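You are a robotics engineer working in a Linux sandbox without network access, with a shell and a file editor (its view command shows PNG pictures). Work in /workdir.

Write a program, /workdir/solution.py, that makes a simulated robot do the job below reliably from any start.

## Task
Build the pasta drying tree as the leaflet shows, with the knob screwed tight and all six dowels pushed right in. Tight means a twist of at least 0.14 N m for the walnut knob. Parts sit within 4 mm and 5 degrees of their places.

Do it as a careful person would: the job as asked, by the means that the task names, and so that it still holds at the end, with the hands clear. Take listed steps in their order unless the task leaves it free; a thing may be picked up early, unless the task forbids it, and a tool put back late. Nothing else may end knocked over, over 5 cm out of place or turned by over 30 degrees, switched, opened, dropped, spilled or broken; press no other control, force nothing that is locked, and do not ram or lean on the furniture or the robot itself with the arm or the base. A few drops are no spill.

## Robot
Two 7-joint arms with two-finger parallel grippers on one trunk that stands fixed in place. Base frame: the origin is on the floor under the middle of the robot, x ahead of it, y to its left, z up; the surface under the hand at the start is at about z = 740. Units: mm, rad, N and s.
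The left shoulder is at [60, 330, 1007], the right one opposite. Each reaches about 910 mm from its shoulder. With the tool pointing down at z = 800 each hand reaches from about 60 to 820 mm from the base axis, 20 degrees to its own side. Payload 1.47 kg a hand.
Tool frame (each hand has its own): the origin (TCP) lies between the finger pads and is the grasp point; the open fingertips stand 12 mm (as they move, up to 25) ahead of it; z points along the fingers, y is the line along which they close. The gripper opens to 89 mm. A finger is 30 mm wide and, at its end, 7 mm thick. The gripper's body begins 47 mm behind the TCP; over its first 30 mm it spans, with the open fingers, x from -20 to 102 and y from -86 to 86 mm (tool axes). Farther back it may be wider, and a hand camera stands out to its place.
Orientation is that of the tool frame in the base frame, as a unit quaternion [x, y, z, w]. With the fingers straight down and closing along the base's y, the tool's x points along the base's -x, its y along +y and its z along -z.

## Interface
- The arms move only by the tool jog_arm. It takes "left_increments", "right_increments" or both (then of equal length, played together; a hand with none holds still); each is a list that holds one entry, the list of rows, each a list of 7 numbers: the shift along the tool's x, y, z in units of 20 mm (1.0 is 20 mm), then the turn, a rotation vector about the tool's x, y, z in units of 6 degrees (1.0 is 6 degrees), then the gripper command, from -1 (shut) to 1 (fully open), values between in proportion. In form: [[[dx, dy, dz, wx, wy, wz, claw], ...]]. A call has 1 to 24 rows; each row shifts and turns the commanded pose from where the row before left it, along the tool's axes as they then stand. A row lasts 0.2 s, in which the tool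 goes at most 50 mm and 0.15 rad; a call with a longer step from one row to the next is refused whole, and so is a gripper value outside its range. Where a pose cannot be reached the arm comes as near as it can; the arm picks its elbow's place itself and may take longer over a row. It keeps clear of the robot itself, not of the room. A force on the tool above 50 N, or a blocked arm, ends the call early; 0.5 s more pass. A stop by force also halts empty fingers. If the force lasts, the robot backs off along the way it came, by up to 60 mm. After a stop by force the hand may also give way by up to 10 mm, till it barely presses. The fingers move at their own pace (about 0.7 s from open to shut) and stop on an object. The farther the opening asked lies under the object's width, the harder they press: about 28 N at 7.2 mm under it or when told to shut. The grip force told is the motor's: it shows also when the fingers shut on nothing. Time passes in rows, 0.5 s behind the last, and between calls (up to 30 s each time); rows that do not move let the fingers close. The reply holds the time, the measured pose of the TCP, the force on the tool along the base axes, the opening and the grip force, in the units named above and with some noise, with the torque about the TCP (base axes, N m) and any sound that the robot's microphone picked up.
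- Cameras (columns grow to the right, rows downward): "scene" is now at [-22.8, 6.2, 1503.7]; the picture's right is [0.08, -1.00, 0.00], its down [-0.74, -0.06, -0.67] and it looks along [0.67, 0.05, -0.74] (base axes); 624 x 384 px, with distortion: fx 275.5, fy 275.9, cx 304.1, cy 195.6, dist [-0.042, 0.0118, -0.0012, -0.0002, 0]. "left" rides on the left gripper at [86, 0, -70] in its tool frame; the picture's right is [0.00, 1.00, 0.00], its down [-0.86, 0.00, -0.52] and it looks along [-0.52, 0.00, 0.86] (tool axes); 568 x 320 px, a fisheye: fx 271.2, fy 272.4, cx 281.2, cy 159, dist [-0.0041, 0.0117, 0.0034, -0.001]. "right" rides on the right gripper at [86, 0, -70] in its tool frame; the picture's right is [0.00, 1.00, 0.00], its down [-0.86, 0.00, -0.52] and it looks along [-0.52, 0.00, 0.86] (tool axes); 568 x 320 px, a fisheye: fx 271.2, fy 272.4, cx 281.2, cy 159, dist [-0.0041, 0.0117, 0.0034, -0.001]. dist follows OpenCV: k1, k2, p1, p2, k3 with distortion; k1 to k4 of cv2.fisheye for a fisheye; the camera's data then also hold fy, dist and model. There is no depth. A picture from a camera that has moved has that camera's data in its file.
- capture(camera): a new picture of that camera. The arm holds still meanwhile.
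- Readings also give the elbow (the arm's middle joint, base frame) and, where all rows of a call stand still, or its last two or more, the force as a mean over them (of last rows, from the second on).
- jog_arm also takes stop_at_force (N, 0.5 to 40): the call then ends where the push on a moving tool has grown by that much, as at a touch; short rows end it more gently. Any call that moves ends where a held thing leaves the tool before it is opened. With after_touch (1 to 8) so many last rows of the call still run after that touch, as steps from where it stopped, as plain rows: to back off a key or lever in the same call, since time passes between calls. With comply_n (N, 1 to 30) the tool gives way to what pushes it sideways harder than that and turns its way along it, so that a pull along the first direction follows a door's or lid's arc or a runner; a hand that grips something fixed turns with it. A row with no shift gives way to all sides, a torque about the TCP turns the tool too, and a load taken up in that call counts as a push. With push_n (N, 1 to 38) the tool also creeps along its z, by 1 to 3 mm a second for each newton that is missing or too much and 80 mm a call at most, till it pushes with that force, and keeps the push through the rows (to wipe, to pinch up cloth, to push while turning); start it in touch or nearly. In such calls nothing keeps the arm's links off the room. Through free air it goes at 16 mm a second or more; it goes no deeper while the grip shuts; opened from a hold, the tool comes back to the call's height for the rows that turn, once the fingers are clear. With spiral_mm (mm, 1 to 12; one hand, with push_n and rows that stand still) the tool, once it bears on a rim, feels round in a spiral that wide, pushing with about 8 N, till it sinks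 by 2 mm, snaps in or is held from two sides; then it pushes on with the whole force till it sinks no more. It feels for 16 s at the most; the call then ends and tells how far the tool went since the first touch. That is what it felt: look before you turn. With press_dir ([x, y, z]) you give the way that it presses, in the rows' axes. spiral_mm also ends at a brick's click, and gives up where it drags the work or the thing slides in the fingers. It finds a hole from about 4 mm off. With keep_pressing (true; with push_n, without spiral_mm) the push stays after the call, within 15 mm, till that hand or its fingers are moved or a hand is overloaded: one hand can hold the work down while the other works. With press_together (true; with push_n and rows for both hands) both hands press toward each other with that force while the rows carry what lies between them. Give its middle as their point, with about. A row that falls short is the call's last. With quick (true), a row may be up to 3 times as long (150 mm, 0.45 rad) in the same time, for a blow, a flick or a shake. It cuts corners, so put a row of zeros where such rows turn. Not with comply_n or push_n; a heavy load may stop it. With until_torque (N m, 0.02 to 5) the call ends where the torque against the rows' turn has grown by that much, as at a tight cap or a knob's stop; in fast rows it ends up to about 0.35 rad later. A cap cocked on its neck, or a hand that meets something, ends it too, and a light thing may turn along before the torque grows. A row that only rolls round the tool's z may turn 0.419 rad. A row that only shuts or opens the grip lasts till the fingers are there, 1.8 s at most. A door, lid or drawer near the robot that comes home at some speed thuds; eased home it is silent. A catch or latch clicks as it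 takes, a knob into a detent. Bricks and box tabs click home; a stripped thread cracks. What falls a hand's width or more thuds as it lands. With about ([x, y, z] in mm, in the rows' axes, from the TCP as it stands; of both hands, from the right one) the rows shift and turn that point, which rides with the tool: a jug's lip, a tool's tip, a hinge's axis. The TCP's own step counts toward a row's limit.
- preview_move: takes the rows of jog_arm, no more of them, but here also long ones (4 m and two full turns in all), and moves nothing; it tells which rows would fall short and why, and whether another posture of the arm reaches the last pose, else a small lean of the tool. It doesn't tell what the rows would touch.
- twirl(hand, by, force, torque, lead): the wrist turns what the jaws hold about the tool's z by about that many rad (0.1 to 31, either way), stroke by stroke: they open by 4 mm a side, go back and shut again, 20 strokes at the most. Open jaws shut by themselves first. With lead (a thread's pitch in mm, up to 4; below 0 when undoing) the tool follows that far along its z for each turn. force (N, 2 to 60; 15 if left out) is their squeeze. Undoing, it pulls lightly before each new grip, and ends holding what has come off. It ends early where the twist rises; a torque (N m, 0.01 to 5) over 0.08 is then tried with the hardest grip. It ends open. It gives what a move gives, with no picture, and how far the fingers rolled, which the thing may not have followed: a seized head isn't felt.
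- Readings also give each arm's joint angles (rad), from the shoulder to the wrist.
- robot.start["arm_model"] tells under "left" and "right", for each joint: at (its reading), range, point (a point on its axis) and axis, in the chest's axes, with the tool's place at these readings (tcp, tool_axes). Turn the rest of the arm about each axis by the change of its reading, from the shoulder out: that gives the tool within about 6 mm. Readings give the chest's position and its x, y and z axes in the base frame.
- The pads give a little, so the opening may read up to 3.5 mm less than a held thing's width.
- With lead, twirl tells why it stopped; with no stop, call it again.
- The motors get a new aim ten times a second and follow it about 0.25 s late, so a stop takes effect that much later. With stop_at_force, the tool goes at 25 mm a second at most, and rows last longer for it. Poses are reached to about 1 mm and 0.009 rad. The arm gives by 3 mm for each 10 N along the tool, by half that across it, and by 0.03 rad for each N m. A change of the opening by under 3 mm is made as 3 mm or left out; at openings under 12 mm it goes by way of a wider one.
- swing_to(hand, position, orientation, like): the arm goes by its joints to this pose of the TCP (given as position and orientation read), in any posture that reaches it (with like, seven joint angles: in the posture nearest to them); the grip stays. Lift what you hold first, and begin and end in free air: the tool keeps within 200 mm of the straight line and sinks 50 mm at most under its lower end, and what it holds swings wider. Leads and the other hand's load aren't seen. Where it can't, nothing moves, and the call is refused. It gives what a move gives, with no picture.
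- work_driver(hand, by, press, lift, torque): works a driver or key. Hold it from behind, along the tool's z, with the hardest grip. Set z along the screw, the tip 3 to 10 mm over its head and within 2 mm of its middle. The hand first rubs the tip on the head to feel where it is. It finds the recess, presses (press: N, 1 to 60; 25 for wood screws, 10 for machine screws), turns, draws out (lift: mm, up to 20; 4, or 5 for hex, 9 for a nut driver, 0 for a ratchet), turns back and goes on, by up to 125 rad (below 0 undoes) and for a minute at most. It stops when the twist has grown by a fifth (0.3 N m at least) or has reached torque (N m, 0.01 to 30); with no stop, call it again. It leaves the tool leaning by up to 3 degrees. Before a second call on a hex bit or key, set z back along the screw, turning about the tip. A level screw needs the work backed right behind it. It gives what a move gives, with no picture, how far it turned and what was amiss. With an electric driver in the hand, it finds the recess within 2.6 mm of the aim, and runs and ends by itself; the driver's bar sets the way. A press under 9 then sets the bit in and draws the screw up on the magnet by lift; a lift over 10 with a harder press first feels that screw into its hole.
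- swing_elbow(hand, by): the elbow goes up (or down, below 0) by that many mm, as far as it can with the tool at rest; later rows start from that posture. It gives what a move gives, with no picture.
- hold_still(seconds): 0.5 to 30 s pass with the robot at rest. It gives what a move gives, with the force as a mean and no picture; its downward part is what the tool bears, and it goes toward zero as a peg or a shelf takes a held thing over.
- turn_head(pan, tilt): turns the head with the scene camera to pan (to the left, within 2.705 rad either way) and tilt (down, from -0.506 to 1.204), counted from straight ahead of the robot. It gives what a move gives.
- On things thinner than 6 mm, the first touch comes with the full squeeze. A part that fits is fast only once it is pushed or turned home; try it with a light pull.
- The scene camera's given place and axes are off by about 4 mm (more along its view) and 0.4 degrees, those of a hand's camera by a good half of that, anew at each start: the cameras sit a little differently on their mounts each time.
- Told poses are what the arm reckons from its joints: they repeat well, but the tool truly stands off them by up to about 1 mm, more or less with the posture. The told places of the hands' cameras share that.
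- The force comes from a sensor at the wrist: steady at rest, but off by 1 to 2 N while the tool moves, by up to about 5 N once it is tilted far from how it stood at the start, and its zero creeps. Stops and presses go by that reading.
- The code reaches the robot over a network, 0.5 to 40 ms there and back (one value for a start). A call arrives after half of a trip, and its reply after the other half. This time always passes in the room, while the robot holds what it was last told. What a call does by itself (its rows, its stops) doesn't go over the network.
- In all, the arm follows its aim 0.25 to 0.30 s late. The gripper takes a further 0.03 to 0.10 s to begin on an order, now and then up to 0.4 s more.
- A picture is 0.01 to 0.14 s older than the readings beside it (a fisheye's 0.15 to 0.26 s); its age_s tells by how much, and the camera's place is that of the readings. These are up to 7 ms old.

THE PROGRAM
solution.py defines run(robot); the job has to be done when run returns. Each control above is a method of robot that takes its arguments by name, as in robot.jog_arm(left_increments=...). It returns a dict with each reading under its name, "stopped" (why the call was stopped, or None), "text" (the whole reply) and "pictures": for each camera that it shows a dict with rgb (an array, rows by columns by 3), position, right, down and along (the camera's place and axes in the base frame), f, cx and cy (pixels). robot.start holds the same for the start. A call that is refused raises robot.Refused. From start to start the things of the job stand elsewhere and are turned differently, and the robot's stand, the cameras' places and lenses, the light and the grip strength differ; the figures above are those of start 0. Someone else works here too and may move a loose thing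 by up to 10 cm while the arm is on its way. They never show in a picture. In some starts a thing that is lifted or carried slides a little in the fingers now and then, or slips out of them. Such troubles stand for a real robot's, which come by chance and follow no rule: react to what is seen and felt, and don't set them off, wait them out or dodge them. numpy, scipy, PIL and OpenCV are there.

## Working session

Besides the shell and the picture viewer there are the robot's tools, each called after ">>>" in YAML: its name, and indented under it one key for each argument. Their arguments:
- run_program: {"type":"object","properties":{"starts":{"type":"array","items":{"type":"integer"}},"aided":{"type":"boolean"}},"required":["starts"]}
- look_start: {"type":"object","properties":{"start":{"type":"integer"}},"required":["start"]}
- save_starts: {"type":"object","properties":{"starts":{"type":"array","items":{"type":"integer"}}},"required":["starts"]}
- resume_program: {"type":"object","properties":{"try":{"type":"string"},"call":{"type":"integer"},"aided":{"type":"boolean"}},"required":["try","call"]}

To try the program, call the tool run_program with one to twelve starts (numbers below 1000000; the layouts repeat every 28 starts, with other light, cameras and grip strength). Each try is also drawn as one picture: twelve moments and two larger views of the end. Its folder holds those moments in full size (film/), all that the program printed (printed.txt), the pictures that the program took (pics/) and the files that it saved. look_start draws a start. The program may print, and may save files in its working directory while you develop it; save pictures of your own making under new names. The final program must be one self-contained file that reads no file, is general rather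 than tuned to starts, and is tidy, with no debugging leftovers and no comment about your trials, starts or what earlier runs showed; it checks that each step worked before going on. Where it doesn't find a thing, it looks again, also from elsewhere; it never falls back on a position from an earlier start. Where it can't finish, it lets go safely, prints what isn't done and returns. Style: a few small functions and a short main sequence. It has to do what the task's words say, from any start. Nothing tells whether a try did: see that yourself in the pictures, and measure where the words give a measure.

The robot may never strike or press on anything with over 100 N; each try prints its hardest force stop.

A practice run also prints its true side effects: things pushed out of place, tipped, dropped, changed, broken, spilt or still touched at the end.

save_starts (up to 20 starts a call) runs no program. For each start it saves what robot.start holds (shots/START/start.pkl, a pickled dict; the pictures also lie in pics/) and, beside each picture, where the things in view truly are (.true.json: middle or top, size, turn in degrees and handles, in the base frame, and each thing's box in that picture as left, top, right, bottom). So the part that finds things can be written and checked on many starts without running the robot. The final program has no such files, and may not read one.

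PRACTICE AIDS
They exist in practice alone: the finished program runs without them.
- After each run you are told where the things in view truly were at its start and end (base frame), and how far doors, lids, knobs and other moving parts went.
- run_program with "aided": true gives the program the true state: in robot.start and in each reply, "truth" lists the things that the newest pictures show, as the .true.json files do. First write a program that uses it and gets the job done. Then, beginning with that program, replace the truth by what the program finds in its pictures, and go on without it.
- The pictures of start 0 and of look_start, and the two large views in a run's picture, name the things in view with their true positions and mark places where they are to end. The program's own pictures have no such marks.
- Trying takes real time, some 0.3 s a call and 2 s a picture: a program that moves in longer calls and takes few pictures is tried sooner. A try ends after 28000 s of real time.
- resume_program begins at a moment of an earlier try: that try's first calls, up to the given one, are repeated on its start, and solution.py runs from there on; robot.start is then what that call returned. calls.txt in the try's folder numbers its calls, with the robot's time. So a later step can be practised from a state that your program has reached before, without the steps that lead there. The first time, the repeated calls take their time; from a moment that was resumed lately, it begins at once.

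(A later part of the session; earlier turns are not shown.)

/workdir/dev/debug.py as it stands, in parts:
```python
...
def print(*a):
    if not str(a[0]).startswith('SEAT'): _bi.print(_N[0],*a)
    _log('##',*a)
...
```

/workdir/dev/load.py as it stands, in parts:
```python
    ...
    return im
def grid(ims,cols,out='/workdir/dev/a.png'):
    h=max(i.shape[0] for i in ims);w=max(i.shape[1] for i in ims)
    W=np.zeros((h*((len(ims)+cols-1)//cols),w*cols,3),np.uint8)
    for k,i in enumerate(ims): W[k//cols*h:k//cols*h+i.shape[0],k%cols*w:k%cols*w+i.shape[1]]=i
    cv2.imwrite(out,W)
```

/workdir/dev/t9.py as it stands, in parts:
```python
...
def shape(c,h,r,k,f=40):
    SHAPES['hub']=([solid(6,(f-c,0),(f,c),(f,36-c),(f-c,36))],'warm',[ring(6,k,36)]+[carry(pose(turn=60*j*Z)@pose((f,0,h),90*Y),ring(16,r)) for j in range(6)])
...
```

```bash
cd /workdir; md5sum solution.py /tmp/solution_039.py runs/039_start1003/solution.py; grep -n twirl runs/039_start1003/calls.txt | cut -c1-300; cat runs/039_start1003/printed.txt | tail -5; cat > dev/chk.py <<'E'
import numpy as np,sys
# hub x y yaw ; six dowel middles
def check(name,hub,ds):
    out=[]
    for d in np.reshape(ds,(6,3)):
        v=d[:2]-hub[:2]; r=np.hypot(*v); a=(np.degrees(np.arctan2(v[1],v[0]))-hub[2]+30)%60-30
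        nom_r=40+74*np.cos(np.radians(8)); nom_z=1054+74*np.sin(np.radians(8))
        out.append((r-nom_r,np.linalg.norm([r-nom_r,np.radians(a)*r,d[2]-nom_z])))
    out=np.array(out); print(name,'out of hole by max %.1f'%out[:,0].max(),' off place max %.1f'%out[:,1].max())
for l in sys.stdin:
    n=list(map(float,l.split())); check(int(n[0]),np.array(n[1:4]),np.array(n[4:]))
E
python dev/chk.py <<'E'
1000 544 -215 -139 437 -177 1062 458 -289 1062 568 -325 1062 652 -249 1062 629 -139 1062 519 -104 1063
1001 548 -172 161 441 -136 1062 464 -248 1062 572 -283 1062 656 -208 1062 632 -97 1062 525 -62 1064
1002 566 -185 162 457 -152 1062 481 -260 1062 591 -296 1062 674 -219 1062 650 -110 1062 542 -75 1063
1003 589 -182 161 481 -146 1062 504 -257 1062 611 -293 1062 696 -218 1062 673 -106 1062 564 -71 1062
1004 557 -177 -19 450 -140 1062 472 -252 1062 579 -288 1062 664 -213 1062 643 -103 1062 533 -66 1064
1005 562 -181 41 455 -144 1062 475 -255 1062 586 -292 1062 669 -218 1062 648 -107 1062 539 -71 1063
1006 550 -175 -78 442 -142 1062 466 -251 1062 575 -286 1062 658 -210 1062 634 -99 1062 524 -65 1063
1007 577 -182 -137 469 -149 1062 494 -260 1062 603 -292 1062 686 -216 1062 660 -105 1062 551 -72 1064
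1008 580 -178 164 471 -146 1062 498 -256 1062 607 -288 1062 689 -208 1062 662 -100 1062 551 -68 1062
1009 556 -192 161 449 -154 1062 470 -266 1062 579 -303 1062 533 -81 1064 640 -116 1062 663 -228 1062
1010 545 -170 162 437 -137 1062 460 -246 1062 569 -281 1062 653 -204 1062 630 -95 1062 522 -60 1062
1011 566 -177 -80 459 -140 1062 480 -251 1062 587 -288 1062 673 -215 1062 653 -103 1062 545 -66 1064
E
python - <<'E'
import cv2,glob,numpy as np
ims=[]
for d in sorted(glob.glob('/workdir/runs/039_*')):
    im=cv2.imread(sorted(glob.glob(d+'/film/*.png'))[-1]); h,w=im.shape[:2]
    im=cv2.resize(im,(480,int(480*h/w))); cv2.putText(im,d[-4:],(5,40),0,0.7,(0,255,255),2); ims.append(im)
cv2.imwrite('/workdir/dev/a.png',np.vstack([np.hstack(ims[i:i+4]) for i in (0,4,8)]))
E
```

```text
10d5cc65ad50c8b119064ad111be1ca3  solution.py
10d5cc65ad50c8b119064ad111be1ca3  /tmp/solution_039.py
10d5cc65ad50c8b119064ad111be1ca3  runs/039_start1003/solution.py
172:172 282.1 s twirl
175:175 325.7 s twirl
178:178 368.7 s twirl
181:181 408.6 s twirl
The drying tree is built.
1000 out of hole by max 0.7  off place max 3.8
1001 out of hole by max 0.6  off place max 3.3
1002 out of hole by max 0.6  off place max 3.3
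1003 out of hole by max 0.6  off place max 4.1
1004 out of hole by max 0.3  off place max 2.5
1005 out of hole by max 0.9  off place max 3.3
1006 out of hole by max 0.5  off place max 3.1
1007 out of hole by max 0.9  off place max 2.6
1008 out of hole by max 0.5  off place max 2.8
1009 out of hole by max 0.3  off place max 3.2
1010 out of hole by max 0.7  off place max 3.1
1011 out of hole by max 0.9  off place max 2.9
```

View /workdir/dev/a.png

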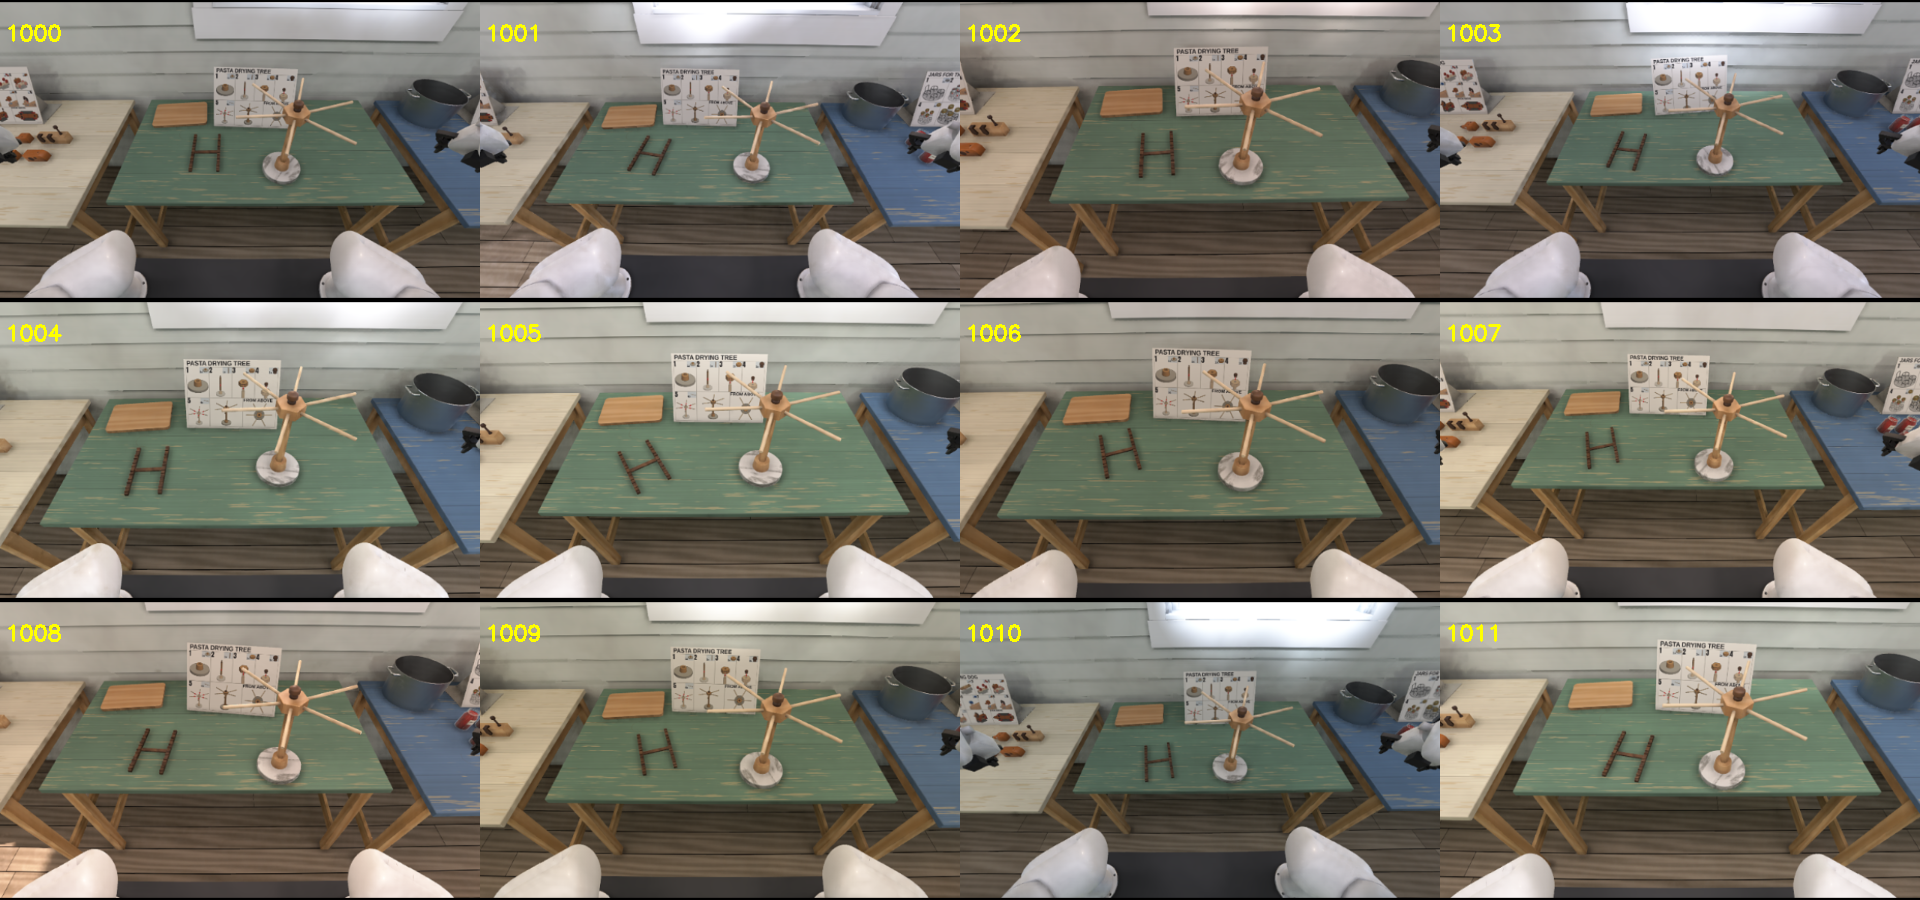

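```bash
cd /workdir && md5sum solution.py && wc -l solution.py && grep -nE "open\(|imwrite|pickle|truth|np\.save|np\.load|debug|DEBUG" solution.py | head; cat dev/chk.py; ls
```

```text
10d5cc65ad50c8b119064ad111be1ca3  solution.py
1389 solution.py
559:    def open(self):
747:                hand.open()
918:        hand.open()
1030:        hand.open()
1124:    hand.open()
1135:    hand.open()
1194:    hand.open()
1298:    hand.open()
import numpy as np,sys
# hub x y yaw ; six dowel middles
def check(name,hub,ds):
    out=[]
    for d in np.reshape(ds,(6,3)):
        v=d[:2]-hub[:2]; r=np.hypot(*v); a=(np.degrees(np.arctan2(v[1],v[0]))-hub[2]+30)%60-30
        nom_r=40+74*np.cos(np.radians(8)); nom_z=1054+74*np.sin(np.radians(8))
        out.append((r-nom_r,np.linalg.norm([r-nom_r,np.radians(a)*r,d[2]-nom_z])))
    out=np.array(out); print(name,'out of hole by max %.1f'%out[:,0].max(),' off place max %.1f'%out[:,1].max())
for l in sys.stdin:
    n=list(map(float,l.split())); check(int(n[0]),np.array(n[1:4]),np.array(n[4:]))
__pycache__
dev
mk.sh
pics
runs
shots
solution.py
src
start0
```

>>> run_program:
  starts: [1012,1013,1014,1015,1016,1017,1018,1019,1020,1021,1022,1023]

```text
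start 1012: the program ran to its end; ended at 1307 s after 888 calls; force stops 0; side effects: none; picture: runs/040_start1012/film.png
truly, at the start (base frame, mm): marble foot middle [590.0, -36.0, 772.0], turned 173.0 degrees; beech post middle [438.0, -254.0, 753.0], turned 87.0 degrees; six-sided hub middle [601.0, -215.0, 758.0], turned -16.0 degrees; birch dowel middle [521.0, 258.0, 757.0], turned -20.0 degrees; birch dowel middle [558.0, 244.0, 757.0], turned -20.0 degrees; birch dowel middle [595.0, 230.0, 757.0], turned -20.0 degrees; birch dowel middle [634.0, 215.0, 757.0], turned 160.0 degrees; birch dowel middle [670.0, 202.0, 757.0], turned -20.0 degrees; birch dowel middle [708.0, 188.0, 757.0], turned -20.0 degrees; walnut knob middle [726.0, -321.0, 758.0], turned 82.0 degrees; dowel rest middle [615.0, 223.0, 748.0], turned -110.0 degrees
truly, at the end (base frame, mm): marble foot middle [547.0, -175.0, 772.0], turned -76.0 degrees; beech post middle [547.0, -175.0, 922.0], turned 43.0 degrees; six-sided hub middle [547.0, -175.0, 1052.0], turned 101.0 degrees; birch dowel middle [440.0, -139.0, 1062.0], turned 103.0 degrees; birch dowel middle [463.0, -250.0, 1062.0], turned 161.0 degrees; birch dowel middle [571.0, -285.0, 1062.0], turned -138.0 degrees; birch dowel middle [654.0, -211.0, 1062.0], turned 41.0 degrees; birch dowel middle [632.0, -100.0, 1062.0], turned -47.0 degrees; birch dowel middle [525.0, -64.0, 1063.0], turned 158.0 degrees; walnut knob middle [547.0, -175.0, 1088.0], turned -137.0 degrees
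Setback: the dowel has slipped out of the fingers
The drying tree is built.

start 1013: the program ran to its end; ended at 1287 s after 874 calls; force stops 0; side effects: none; picture: runs/040_start1013/film.png
truly, at the start (base frame, mm): marble foot middle [673.0, -29.0, 772.0], turned 128.0 degrees; beech post middle [501.0, -276.0, 753.0], turned 84.0 degrees; six-sided hub middle [668.0, -355.0, 758.0], turned 6.0 degrees; birch dowel middle [541.0, 233.0, 757.0], turned 15.0 degrees; birch dowel middle [580.0, 243.0, 757.0], turned 15.0 degrees; birch dowel middle [618.0, 253.0, 757.0], turned 15.0 degrees; birch dowel middle [658.0, 264.0, 757.0], turned -165.0 degrees; birch dowel middle [696.0, 274.0, 757.0], turned 15.0 degrees; birch dowel middle [734.0, 284.0, 757.0], turned 15.0 degrees; walnut knob middle [770.0, -211.0, 758.0], turned 47.0 degrees; dowel rest middle [638.0, 258.0, 748.0], turned -75.0 degrees
truly, at the end (base frame, mm): marble foot middle [560.0, -184.0, 772.0], turned 164.0 degrees; beech post middle [560.0, -184.0, 922.0], turned 103.0 degrees; six-sided hub middle [561.0, -184.0, 1052.0], turned -18.0 degrees; birch dowel middle [453.0, -149.0, 1062.0], turned 104.0 degrees; birch dowel middle [476.0, -259.0, 1062.0], turned 161.0 degrees; birch dowel middle [584.0, -295.0, 1062.0], turned -139.0 degrees; birch dowel middle [668.0, -219.0, 1062.0], turned 43.0 degrees; birch dowel middle [645.0, -108.0, 1062.0], turned -20.0 degrees; birch dowel middle [536.0, -73.0, 1062.0], turned 42.0 degrees; walnut knob middle [560.0, -184.0, 1088.0], turned 105.0 degrees
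The drying tree is built.

start 1014: the program ran to its end; ended at 1236 s after 840 calls; force stops 0; side effects: none; picture: runs/040_start1014/film.png
truly, at the start (base frame, mm): marble foot middle [607.0, -19.0, 772.0], turned 12.0 degrees; beech post middle [441.0, -352.0, 753.0], turned 89.0 degrees; six-sided hub middle [681.0, -182.0, 758.0], turned 93.0 degrees; birch dowel middle [438.0, 300.0, 757.0], turned -10.0 degrees; birch dowel middle [478.0, 293.0, 757.0], turned -10.0 degrees; birch dowel middle [517.0, 287.0, 757.0], turned -10.0 degrees; birch dowel middle [558.0, 279.0, 757.0], turned 170.0 degrees; birch dowel middle [596.0, 273.0, 757.0], turned -10.0 degrees; birch dowel middle [635.0, 266.0, 757.0], turned -10.0 degrees; walnut knob middle [710.0, -279.0, 758.0], turned -157.0 degrees; dowel rest middle [537.0, 283.0, 748.0], turned -100.0 degrees
truly, at the end (base frame, mm): marble foot middle [557.0, -181.0, 772.0], turned 104.0 degrees; beech post middle [557.0, -181.0, 922.0], turned 43.0 degrees; six-sided hub middle [557.0, -181.0, 1052.0], turned -139.0 degrees; birch dowel middle [450.0, -145.0, 1062.0], turned -137.0 degrees; birch dowel middle [472.0, -256.0, 1062.0], turned 163.0 degrees; birch dowel middle [579.0, -292.0, 1062.0], turned -140.0 degrees; birch dowel middle [665.0, -216.0, 1062.0], turned 43.0 degrees; birch dowel middle [642.0, -106.0, 1062.0], turned -20.0 degrees; birch dowel middle [536.0, -70.0, 1064.0], turned 46.0 degrees; walnut knob middle [557.0, -181.0, 1088.0], turned -81.0 degrees
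The drying tree is built.

start 1015: the program ran to its end; ended at 1307 s after 856 calls; force stops 0; side effects: none; picture: runs/040_start1015/film.png
truly, at the start (base frame, mm): marble foot middle [688.0, 64.0, 772.0], turned 154.0 degrees; beech post middle [420.0, -115.0, 753.0], turned 89.0 degrees; six-sided hub middle [469.0, 153.0, 758.0], turned -175.0 degrees; birch dowel middle [568.0, 425.0, 757.0], turned -30.0 degrees; birch dowel middle [603.0, 405.0, 757.0], turned -30.0 degrees; birch dowel middle [638.0, 385.0, 757.0], turned -30.0 degrees; birch dowel middle [673.0, 365.0, 757.0], turned 150.0 degrees; birch dowel middle [707.0, 346.0, 757.0], turned -30.0 degrees; birch dowel middle [742.0, 326.0, 757.0], turned -30.0 degrees; walnut knob middle [622.0, -250.0, 758.0], turned 87.0 degrees; dowel rest middle [656.0, 375.0, 748.0], turned -120.0 degrees
truly, at the end (base frame, mm): marble foot middle [544.0, -169.0, 772.0], turned -135.0 degrees; beech post middle [544.0, -169.0, 922.0], turned 104.0 degrees; six-sided hub middle [544.0, -169.0, 1052.0], turned -79.0 degrees; birch dowel middle [437.0, -131.0, 1062.0], turned -138.0 degrees; birch dowel middle [459.0, -244.0, 1062.0], turned -77.0 degrees; birch dowel middle [566.0, -280.0, 1062.0], turned -17.0 degrees; birch dowel middle [651.0, -207.0, 1062.0], turned -82.0 degrees; birch dowel middle [629.0, -94.0, 1062.0], turned 102.0 degrees; birch dowel middle [522.0, -58.0, 1062.0], turned 160.0 degrees; walnut knob middle [544.0, -169.0, 1088.0], turned 105.0 degrees
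The drying tree is built.

start 1016: the program ran to its end; ended at 1263 s after 829 calls; force stops 0; side effects: none; picture: runs/040_start1016/film.png
truly, at the start (base frame, mm): marble foot middle [604.0, 85.0, 772.0], turned -55.0 degrees; beech post middle [498.0, -207.0, 753.0], turned 80.0 degrees; six-sided hub middle [654.0, -344.0, 758.0], turned 112.0 degrees; birch dowel middle [506.0, 342.0, 757.0], turned 10.0 degrees; birch dowel middle [545.0, 349.0, 757.0], turned 10.0 degrees; birch dowel middle [584.0, 357.0, 757.0], turned 10.0 degrees; birch dowel middle [625.0, 364.0, 757.0], turned -170.0 degrees; birch dowel middle [663.0, 371.0, 757.0], turned 10.0 degrees; birch dowel middle [702.0, 378.0, 757.0], turned 10.0 degrees; walnut knob middle [708.0, -247.0, 758.0], turned -85.0 degrees; dowel rest middle [605.0, 360.0, 748.0], turned -80.0 degrees
truly, at the end (base frame, mm): marble foot middle [555.0, -180.0, 772.0], turned -14.0 degrees; beech post middle [555.0, -180.0, 922.0], turned 105.0 degrees; six-sided hub middle [555.0, -180.0, 1052.0], turned 163.0 degrees; birch dowel middle [447.0, -147.0, 1062.0], turned 102.0 degrees; birch dowel middle [473.0, -258.0, 1062.0], turned 165.0 degrees; birch dowel middle [581.0, -290.0, 1062.0], turned -138.0 degrees; birch dowel middle [663.0, -214.0, 1062.0], turned 49.0 degrees; birch dowel middle [638.0, -103.0, 1062.0], turned -19.0 degrees; birch dowel middle [529.0, -69.0, 1062.0], turned 43.0 degrees; walnut knob middle [555.0, -180.0, 1088.0], turned -14.0 degrees
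The drying tree is built.

start 1017: the program ran to its end; ended at 1231 s after 845 calls; force stops 0; side effects: none; picture: runs/040_start1017/film.png
truly, at the start (base frame, mm): marble foot middle [612.0, -107.0, 772.0], turned -119.0 degrees; beech post middle [480.0, -441.0, 753.0], turned 79.0 degrees; six-sided hub middle [659.0, -292.0, 758.0], turned 10.0 degrees; birch dowel middle [510.0, 157.0, 757.0], turned 5.0 degrees; birch dowel middle [550.0, 160.0, 757.0], turned 5.0 degrees; birch dowel middle [590.0, 164.0, 757.0], turned 5.0 degrees; birch dowel middle [631.0, 167.0, 757.0], turned -175.0 degrees; birch dowel middle [669.0, 171.0, 757.0], turned 5.0 degrees; birch dowel middle [709.0, 174.0, 757.0], turned 5.0 degrees; walnut knob middle [773.0, -355.0, 758.0], turned -78.0 degrees; dowel rest middle [610.0, 166.0, 748.0], turned -85.0 degrees; pasta drying tree leaflet middle [944.0, -232.0, 873.0], turned -86.0 degrees
truly, at the end (base frame, mm): marble foot middle [562.0, -182.0, 772.0], turned -75.0 degrees; beech post middle [562.0, -182.0, 922.0], turned -17.0 degrees; six-sided hub middle [562.0, -182.0, 1052.0], turned 100.0 degrees; birch dowel middle [455.0, -145.0, 1062.0], turned 99.0 degrees; birch dowel middle [476.0, -257.0, 1062.0], turned 160.0 degrees; birch dowel middle [583.0, -294.0, 1062.0], turned -137.0 degrees; birch dowel middle [669.0, -220.0, 1062.0], turned 42.0 degrees; birch dowel middle [647.0, -108.0, 1062.0], turned -20.0 degrees; birch dowel middle [539.0, -72.0, 1063.0], turned 44.0 degrees; walnut knob middle [562.0, -182.0, 1088.0], turned -77.0 degrees
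The drying tree is built.

start 1018: the program ran to its end; ended at 1304 s after 882 calls; force stops 0; side effects: none; picture: runs/040_start1018/film.png
truly, at the start (base frame, mm): marble foot middle [435.0, 24.0, 772.0], turned 3.0 degrees; beech post middle [469.0, -276.0, 753.0], turned 101.0 degrees; six-sided hub middle [684.0, -312.0, 758.0], turned -122.0 degrees; birch dowel middle [455.0, 311.0, 757.0], turned -31.0 degrees; birch dowel middle [489.0, 290.0, 757.0], turned -31.0 degrees; birch dowel middle [523.0, 269.0, 757.0], turned -31.0 degrees; birch dowel middle [559.0, 247.0, 757.0], turned 149.0 degrees; birch dowel middle [592.0, 227.0, 757.0], turned -31.0 degrees; birch dowel middle [626.0, 206.0, 757.0], turned -31.0 degrees; walnut knob middle [643.0, -43.0, 758.0], turned -173.0 degrees; dowel rest middle [541.0, 258.0, 748.0], turned -121.0 degrees
truly, at the end (base frame, mm): marble foot middle [550.0, -172.0, 772.0], turned 105.0 degrees; beech post middle [550.0, -172.0, 922.0], turned -137.0 degrees; six-sided hub middle [550.0, -172.0, 1052.0], turned -19.0 degrees; birch dowel middle [443.0, -135.0, 1062.0], turned -140.0 degrees; birch dowel middle [465.0, -247.0, 1062.0], turned -79.0 degrees; birch dowel middle [572.0, -283.0, 1062.0], turned -140.0 degrees; birch dowel middle [658.0, -207.0, 1062.0], turned 36.0 degrees; birch dowel middle [635.0, -97.0, 1062.0], turned -17.0 degrees; birch dowel middle [526.0, -61.0, 1063.0], turned 158.0 degrees; walnut knob middle [550.0, -172.0, 1088.0], turned -136.0 degrees
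The drying tree is built.

start 1019: the program ran to its end; ended at 1232 s after 835 calls; force stops 0; side effects: none; picture: runs/040_start1019/film.png
truly, at the start (base frame, mm): marble foot middle [682.0, -94.0, 772.0], turned 9.0 degrees; beech post middle [549.0, -405.0, 753.0], turned 98.0 degrees; six-sided hub middle [685.0, -339.0, 758.0], turned 51.0 degrees; birch dowel middle [499.0, 142.0, 757.0], turned 7.0 degrees; birch dowel middle [538.0, 147.0, 757.0], turned 7.0 degrees; birch dowel middle [578.0, 152.0, 757.0], turned 7.0 degrees; birch dowel middle [619.0, 157.0, 757.0], turned -173.0 degrees; birch dowel middle [657.0, 161.0, 757.0], turned 7.0 degrees; birch dowel middle [697.0, 166.0, 757.0], turned 7.0 degrees; walnut knob middle [708.0, -475.0, 758.0], turned -35.0 degrees; dowel rest middle [599.0, 154.0, 748.0], turned -83.0 degrees
truly, at the end (base frame, mm): marble foot middle [564.0, -190.0, 772.0], turned 45.0 degrees; beech post middle [564.0, -190.0, 922.0], turned -76.0 degrees; six-sided hub middle [564.0, -190.0, 1052.0], turned 162.0 degrees; birch dowel middle [452.0, -155.0, 1062.0], turned -111.0 degrees; birch dowel middle [480.0, -265.0, 1062.0], turned 163.0 degrees; birch dowel middle [589.0, -300.0, 1062.0], turned -139.0 degrees; birch dowel middle [672.0, -225.0, 1062.0], turned 43.0 degrees; birch dowel middle [648.0, -113.0, 1062.0], turned -17.0 degrees; birch dowel middle [540.0, -79.0, 1062.0], turned 44.0 degrees; walnut knob middle [564.0, -190.0, 1088.0], turned 43.0 degrees
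Setback: the post has slipped out of the fingers
The drying tree is built.

start 1020: the program ran to its end; ended at 1204 s after 816 calls; force stops 0; side effects: none; picture: runs/040_start1020/film.png
truly, at the start (base frame, mm): marble foot middle [581.0, -96.0, 772.0], turned -84.0 degrees; beech post middle [487.0, -430.0, 753.0], turned 77.0 degrees; six-sided hub middle [723.0, -420.0, 758.0], turned 137.0 degrees; birch dowel middle [444.0, 169.0, 757.0], turned -4.0 degrees; birch dowel middle [484.0, 166.0, 757.0], turned -4.0 degrees; birch dowel middle [524.0, 163.0, 757.0], turned -4.0 degrees; birch dowel middle [565.0, 160.0, 757.0], turned 176.0 degrees; birch dowel middle [604.0, 157.0, 757.0], turned -4.0 degrees; birch dowel middle [643.0, 154.0, 757.0], turned -4.0 degrees; walnut knob middle [649.0, -524.0, 758.0], turned -122.0 degrees; dowel rest middle [544.0, 162.0, 748.0], turned -94.0 degrees
truly, at the end (base frame, mm): marble foot middle [544.0, -179.0, 772.0], turned 45.0 degrees; beech post middle [544.0, -179.0, 922.0], turned -137.0 degrees; six-sided hub middle [544.0, -179.0, 1052.0], turned -79.0 degrees; birch dowel middle [437.0, -143.0, 1062.0], turned 105.0 degrees; birch dowel middle [458.0, -254.0, 1062.0], turned 160.0 degrees; birch dowel middle [567.0, -290.0, 1062.0], turned -140.0 degrees; birch dowel middle [652.0, -216.0, 1062.0], turned 43.0 degrees; birch dowel middle [628.0, -103.0, 1062.0], turned -20.0 degrees; birch dowel middle [520.0, -69.0, 1063.0], turned 41.0 degrees; walnut knob middle [544.0, -179.0, 1088.0], turned -17.0 degrees
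The drying tree is built.

start 1021: the program ran to its end; ended at 1417 s after 920 calls; force stops 0; side effects: none; picture: runs/040_start1021/film.png
truly, at the start (base frame, mm): marble foot middle [696.0, -80.0, 772.0], turned 127.0 degrees; beech post middle [529.0, -310.0, 753.0], turned 89.0 degrees; six-sided hub middle [675.0, -335.0, 758.0], turned -120.0 degrees; birch dowel middle [603.0, 267.0, 757.0], turned -34.0 degrees; birch dowel middle [636.0, 244.0, 757.0], turned -34.0 degrees; birch dowel middle [669.0, 222.0, 757.0], turned -34.0 degrees; birch dowel middle [703.0, 199.0, 757.0], turned 146.0 degrees; birch dowel middle [735.0, 177.0, 757.0], turned -34.0 degrees; birch dowel middle [768.0, 154.0, 757.0], turned -34.0 degrees; walnut knob middle [656.0, -451.0, 758.0], turned 4.0 degrees; dowel rest middle [686.0, 210.0, 748.0], turned -124.0 degrees
truly, at the end (base frame, mm): marble foot middle [590.0, -185.0, 772.0], turned 165.0 degrees; beech post middle [590.0, -185.0, 922.0], turned 44.0 degrees; six-sided hub middle [590.0, -185.0, 1052.0], turned -18.0 degrees; birch dowel middle [482.0, -152.0, 1062.0], turned -141.0 degrees; birch dowel middle [505.0, -260.0, 1062.0], turned -77.0 degrees; birch dowel middle [614.0, -296.0, 1062.0], turned -17.0 degrees; birch dowel middle [698.0, -219.0, 1062.0], turned -78.0 degrees; birch dowel middle [675.0, -111.0, 1062.0], turned 103.0 degrees; birch dowel middle [566.0, -75.0, 1063.0], turned 157.0 degrees; walnut knob middle [590.0, -185.0, 1088.0], turned 44.0 degrees
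The drying tree is built.

start 1022: the program ran to its end; ended at 1266 s after 863 calls; force stops 0; side effects: none; picture: runs/040_start1022/film.png
truly, at the start (base frame, mm): marble foot middle [596.0, 9.0, 772.0], turned -104.0 degrees; beech post middle [556.0, -374.0, 753.0], turned 67.0 degrees; six-sided hub middle [737.0, -206.0, 758.0], turned -56.0 degrees; birch dowel middle [581.0, 251.0, 757.0], turned 2.0 degrees; birch dowel middle [621.0, 253.0, 757.0], turned 2.0 degrees; birch dowel middle [661.0, 255.0, 757.0], turned 2.0 degrees; birch dowel middle [702.0, 257.0, 757.0], turned -178.0 degrees; birch dowel middle [741.0, 258.0, 757.0], turned 2.0 degrees; birch dowel middle [781.0, 260.0, 757.0], turned 2.0 degrees; walnut knob middle [770.0, -376.0, 758.0], turned -100.0 degrees
truly, at the end (base frame, mm): marble foot middle [556.0, -181.0, 772.0], turned -14.0 degrees; beech post middle [556.0, -181.0, 922.0], turned 165.0 degrees; six-sided hub middle [556.0, -181.0, 1052.0], turned -17.0 degrees; birch dowel middle [447.0, -148.0, 1062.0], turned 101.0 degrees; birch dowel middle [472.0, -258.0, 1062.0], turned 170.0 degrees; birch dowel middle [580.0, -292.0, 1062.0], turned -139.0 degrees; birch dowel middle [664.0, -215.0, 1062.0], turned 46.0 degrees; birch dowel middle [639.0, -104.0, 1062.0], turned -18.0 degrees; birch dowel middle [529.0, -71.0, 1063.0], turned 85.0 degrees; walnut knob middle [556.0, -181.0, 1088.0], turned -13.0 degrees
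The drying tree is built.

start 1023: the program ran to its end; ended at 1324 s after 896 calls; force stops 0; side effects: none; picture: runs/040_start1023/film.png
truly, at the start (base frame, mm): marble foot middle [630.0, -87.0, 772.0], turned -62.0 degrees; beech post middle [471.0, -321.0, 753.0], turned 95.0 degrees; six-sided hub middle [564.0, -530.0, 758.0], turned -3.0 degrees; birch dowel middle [435.0, 220.0, 757.0], turned 2.0 degrees; birch dowel middle [475.0, 221.0, 757.0], turned 2.0 degrees; birch dowel middle [515.0, 223.0, 757.0], turned 2.0 degrees; birch dowel middle [556.0, 225.0, 757.0], turned -178.0 degrees; birch dowel middle [595.0, 226.0, 757.0], turned 2.0 degrees; birch dowel middle [635.0, 228.0, 757.0], turned 2.0 degrees; walnut knob middle [751.0, -356.0, 758.0], turned 76.0 degrees; dowel rest middle [536.0, 224.0, 748.0], turned -88.0 degrees
truly, at the end (base frame, mm): marble foot middle [563.0, -186.0, 772.0], turned -15.0 degrees; beech post middle [563.0, -186.0, 922.0], turned -16.0 degrees; six-sided hub middle [563.0, -186.0, 1052.0], turned 102.0 degrees; birch dowel middle [456.0, -149.0, 1062.0], turned 102.0 degrees; birch dowel middle [479.0, -262.0, 1062.0], turned 161.0 degrees; birch dowel middle [586.0, -297.0, 1062.0], turned -139.0 degrees; birch dowel middle [671.0, -221.0, 1062.0], turned 44.0 degrees; birch dowel middle [647.0, -110.0, 1062.0], turned -19.0 degrees; birch dowel middle [539.0, -76.0, 1063.0], turned 42.0 degrees; walnut knob middle [563.0, -186.0, 1088.0], turned 164.0 degrees
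The drying tree is built.
```

```bash
cd /workdir && cat > /tmp/e40.txt <<'E'
1012 547 -175 101 440 -139 1062 463 -250 1062 571 -285 1062 654 -211 1062 632 -100 1062 525 -64 1063
1013 561 -184 -18 453 -149 1062 476 -259 1062 584 -295 1062 668 -219 1062 645 -108 1062 536 -73 1062
1014 557 -181 -139 450 -145 1062 472 -256 1062 579 -292 1062 665 -216 1062 642 -106 1062 536 -70 1064
1015 544 -169 -79 437 -131 1062 459 -244 1062 566 -280 1062 651 -207 1062 629 -94 1062 522 -58 1062
1016 555 -180 163 447 -147 1062 473 -258 1062 581 -290 1062 663 -214 1062 638 -103 1062 529 -69 1062
1017 562 -182 100 455 -145 1062 476 -257 1062 583 -294 1062 669 -220 1062 647 -108 1062 539 -72 1063
1018 550 -172 -19 443 -135 1062 465 -247 1062 572 -283 1062 658 -207 1062 635 -97 1062 526 -61 1063
1019 564 -190 162 452 -155 1062 480 -265 1062 589 -300 1062 672 -225 1062 648 -113 1062 540 -79 1062
1020 544 -179 -79 437 -143 1062 458 -254 1062 567 -290 1062 652 -216 1062 628 -103 1062 520 -69 1063
1021 590 -185 -18 482 -152 1062 505 -260 1062 614 -296 1062 698 -219 1062 675 -111 1062 566 -75 1063
1022 556 -181 -17 447 -148 1062 472 -258 1062 580 -292 1062 664 -215 1062 639 -104 1062 529 -71 1063
1023 563 -186 102 456 -149 1062 479 -262 1062 586 -297 1062 671 -221 1062 647 -110 1062 539 -76 1063
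E
python dev/chk.py < /tmp/e40.txt; ls runs/040_start1019; ls runs/040_start1019/film; cat runs/040_start1019/printed.txt
```

```text
1012 out of hole by max 0.1  off place max 3.5
1013 out of hole by max 0.5  off place max 2.7
1014 out of hole by max 0.2  off place max 3.1
1015 out of hole by max 0.3  off place max 2.6
1016 out of hole by max 0.7  off place max 2.6
1017 out of hole by max 0.8  off place max 3.9
1018 out of hole by max 0.3  off place max 3.1
1019 out of hole by max 4.1  off place max 4.9
1020 out of hole by max 0.9  off place max 3.2
1021 out of hole by max 0.3  off place max 3.1
1022 out of hole by max 0.7  off place max 2.8
1023 out of hole by max 0.2  off place max 3.1
calls.txt
film
film.png
pics
printed.txt
solution.py
00_0s.png
01_31s.png
02_64s.png
03_101s.png
04_161s.png
05_227s.png
06_405s.png
07_556s.png
08_761s.png
09_942s.png
10_1100s.png
11_1232s.png
Setback: the post has slipped out of the fingers
The drying tree is built.
```

View /workdir/runs/040_start1019/film.png

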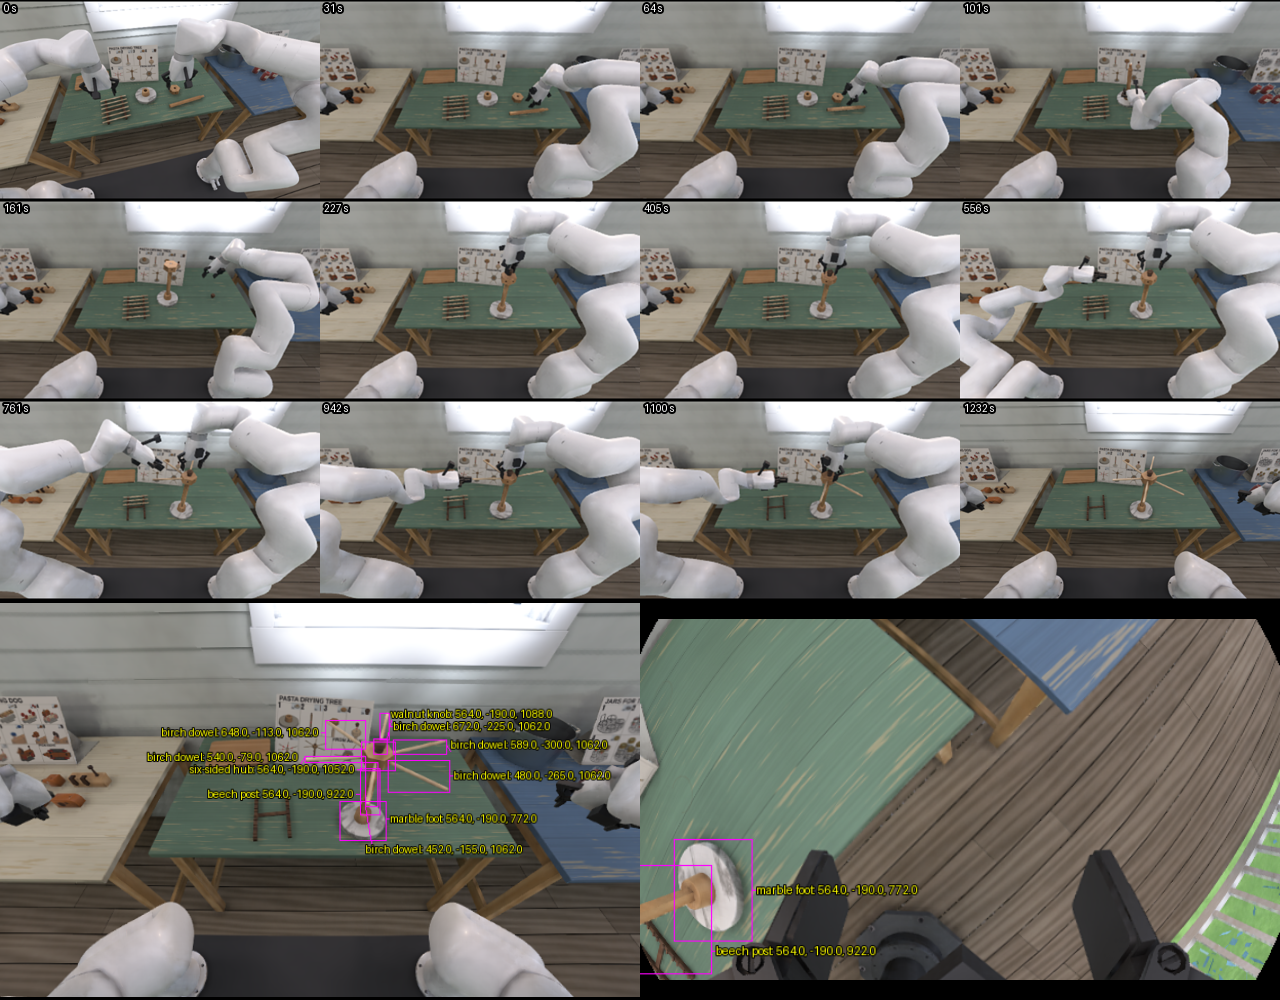

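```bash
cd /workdir && ls src dev && cat mk.sh && sed -n 1,140p solution.py
```

```text
dev:
a.png
b.png
c1.py
c2.py
c3.py
c4.py
c5.py
chk.py
debug.py
e1.py
e10.py
e2.py
e3.py
e4.py
e5.py
e6.py
e7.py
e8.py
e9.py
ed.py
exp.py
exp1.py
f_left0.png
f_left1.png
f_left2.png
f_left3.png
f_left4.png
f_left5.png
f_left6.png
f_right0.png
f_right1.png
f_right2.png
f_right3.png
f_right4.png
f_right5.png
f_right6.png
f_right7.png
fits.pkl
kin0.py
lay.py
lay2.py
lg
lib0.py
load.py
lt
mock.py
mounts.pkl
scenes0.png
scenes1.png
sheet.py
show.py
t1.py
t10.py
t11.py
t12.py
t13.py
t14.py
t15.py
t16.py
t17.py
t18.py
t19.py
t2.py
t20.py
t21.py
t22.py
t23.py
t24.py
t25.py
t26.py
t27.py
t28.py
t29.py
t3.py
t30.py
t4.py
t5.py
t6.py
t7.py
t8.py
t9.py
tm.py
vis0.py
x.sh
y.sh

src:
10_base.py
20_vision.py
30_motion.py
40_bench.py
50_handling.py
60_steps.py
#!/bin/sh
# ./mk.sh | ./mk.sh final | ./mk.sh RUN STEP
cd /workdir; cat src/*.py $X > solution.py
if [ "$1" != final ]; then
python - "$@" >> solution.py <<'PY'
import sys,pickle
if len(sys.argv)>2:
    i,n,state=pickle.load(open(f'runs/{sys.argv[1]}/states.pkl','rb'))[int(sys.argv[2])]
    st=pickle.load(open(f"shots/{int(sys.argv[1].split('start')[1])%28}/start.pkl",'rb'))
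    st={k:st[k] for k in('arm_model','chest position')}
    print('\n_RESUME='+repr((i,n,state,pickle.dumps(st)))); print('resume at call',n,file=sys.stderr)
else: print('\n_RESUME=None')
PY
cat dev/debug.py >> solution.py
else cat src/*.py | grep -v 'print("SEAT' > solution.py; fi
python -m py_compile solution.py; wc -l solution.py
"""Builds the pasta drying tree: post into foot, hub, knob, then six dowels.

Poses are 4 x 4 matrices in the base frame; lengths are in mm, angles in degrees unless they are
joint angles. A part's own z is its axis, and its own x is the normal of one of its flats.
"""
import copy
from contextlib import suppress
from itertools import product

import cv2
import numpy as np
from scipy.spatial.transform import Rotation

X, Y, Z = np.eye(3)
TABLE = 740.0
FOOT_RADIUS, SOCKET_TOP, SOCKET_DEPTH = 85.0, 64.0, 40.0
POST_SHOULDER, POST_TENON, POST_LENGTH, POST_CORNERS = 270.0, 304.0, 316.0, 30.0
HUB_FLAT, HUB_HEIGHT, KNOB_HEIGHT = 40.0, 36.0, 36.0
HOLE_HEIGHT, HOLE_SLOPE, HOLE_DEPTH = 20.0, 8.0, 26.0
DOWEL_LENGTH, REST_HEIGHT = 200.0, 17.0
LENGTHS = {"foot": SOCKET_TOP, "disc": SOCKET_TOP, "post": POST_LENGTH, "hub": HUB_HEIGHT, "block": HUB_HEIGHT,
           "knob": KNOB_HEIGHT, "dowel": DOWEL_LENGTH, "rest": REST_HEIGHT}
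OPEN, ARM_GIVE, KNOB_TORQUE = 89.0, 0.42, 0.22


class Trouble(Exception):
    """A step did not work out."""


# ---------------------------------------------------------------- geometry

def unit(v):
    return np.asarray(v, float) / np.linalg.norm(v)


def pose(at=(0, 0, 0), turn=(0, 0, 0)):
    """A pose from a place and a rotation vector in degrees."""
    T = np.eye(4)
    T[:3, :3], T[:3, 3] = Rotation.from_rotvec(turn, degrees=True).as_matrix(), at
    return T


def frame(at, z, x):
    """The pose at a place with this z axis and its x axis as near to x as may be."""
    z = unit(z)
    y = unit(np.cross(z, x))
    T = pose(at)
    T[:3, :3] = np.column_stack([np.cross(y, z), y, z])
    return T


def inv(T):
    return np.linalg.inv(T)


def carry(T, points):
    return np.asarray(points, float) @ T[:3, :3].T + T[:3, 3]


def moved(T, by):
    """The pose shifted along the base axes."""
    return pose(by) @ T


def turn_of(T):
    return Rotation.from_matrix(T[:3, :3]).as_rotvec(degrees=True)


def heading(v):
    return np.degrees(np.arctan2(v[1], v[0]))


def level(angle):
    return np.array([np.cos(np.radians(angle)), np.sin(np.radians(angle)), 0])


def wrap(angle, period=360):
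    return (angle + period / 2) % period - period / 2


def apart(a, b):
    """Distance over the table between two places."""
    return np.hypot(a[0] - b[0], a[1] - b[1])


def leaning(at, towards, tilt):
    """Tool pose with the fingers tilted from straight down to a heading, the camera on top."""
    return pose(at, towards * Z) @ pose(turn=180 * X) @ pose(turn=tilt * Y)


# ---------------------------------------------------------------- shapes of the parts

def ring(sides, radius, z=0.0):
    """Corners of a regular polygon whose flats lie at this radius."""
    a = (np.arange(sides) + 0.5) * 2 * np.pi / sides
    return np.column_stack([np.cos(a), np.sin(a), 0 * a]) * radius / np.cos(np.pi / sides) + z * Z


def solid(sides, *profile):
    return np.vstack([ring(sides, radius, z) for radius, z in profile])


def hole_mouth(face):
    """Pose of a dowel hole in the hub's frame; its z points out along the dowel."""
    return pose(turn=60 * face * Z) @ pose((HUB_FLAT, 0, HOLE_HEIGHT), (90 - HOLE_SLOPE) * Y)


# Each part: convex solids, the colour channel that sets it off, and rims of dark holes.
DISC = solid(240, (83, 0), (84.7, 3), (84.7, 20), (84, 22.6), (82.5, 24.8), (79.5, 26))
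HUB = solid(6, (39, 0), (HUB_FLAT, 1), (HUB_FLAT, 35), (39, HUB_HEIGHT))
HUB_OVER = pose(HUB_HEIGHT * Z, 180 * X)
BORE = [ring(6, 9.1, HUB_HEIGHT), carry(HUB_OVER, ring(6, 9.1, HUB_HEIGHT))]
SHAPES = {
    "foot": ([DISC], "blue", [ring(6, 13.1, SOCKET_TOP)]),
    "disc": ([DISC], "blue", []),
    "post": ([solid(6, (11, 0), (13, 2), (13, POST_SHOULDER)),
              solid(6, (9, POST_SHOULDER), (9, POST_TENON - 2), (7, POST_TENON))], "warm", []),
    "hub": ([HUB], "warm", BORE + [carry(hole_mouth(k) @ pose(turn=HOLE_SLOPE * Y), ring(16, 5.0)) for k in range(6)]),
    "block": ([HUB], "warm", BORE),
    "knob": ([solid(32, (12.7, 0), (12.7, 4), (10, 8.6)),
              solid(32, (10, 8.6), (16.6, 16.5), (16.6, 27.6), (15.1, 30.6), (3, 36.2))], "warm", []),
    "dowel": ([solid(24, (3.5, 0), (5, 1.5), (5, DOWEL_LENGTH - 1.5), (3.5, DOWEL_LENGTH))], "blue", []),
}


def kind_of(name):
    return name.split()[0]


def fingertip(width):
    """How far the fingertips stand ahead of the TCP at an opening."""
    return np.interp(width, (0, 15, 30, 45, 60, 75, OPEN), (23.3, 23.5, 23, 21.5, 19, 15.3, 10.3))


# ---------------------------------------------------------------- seeing

HAND_CAMERA = frame((86, 0, -70), (-0.517, 0, 0.856), Y)
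CHANNELS = {"light": (0.33, 0.34, 0.33), "blue": (0, 0.2, 0.8), "warm": (2.2, -2, -0.2)}
```

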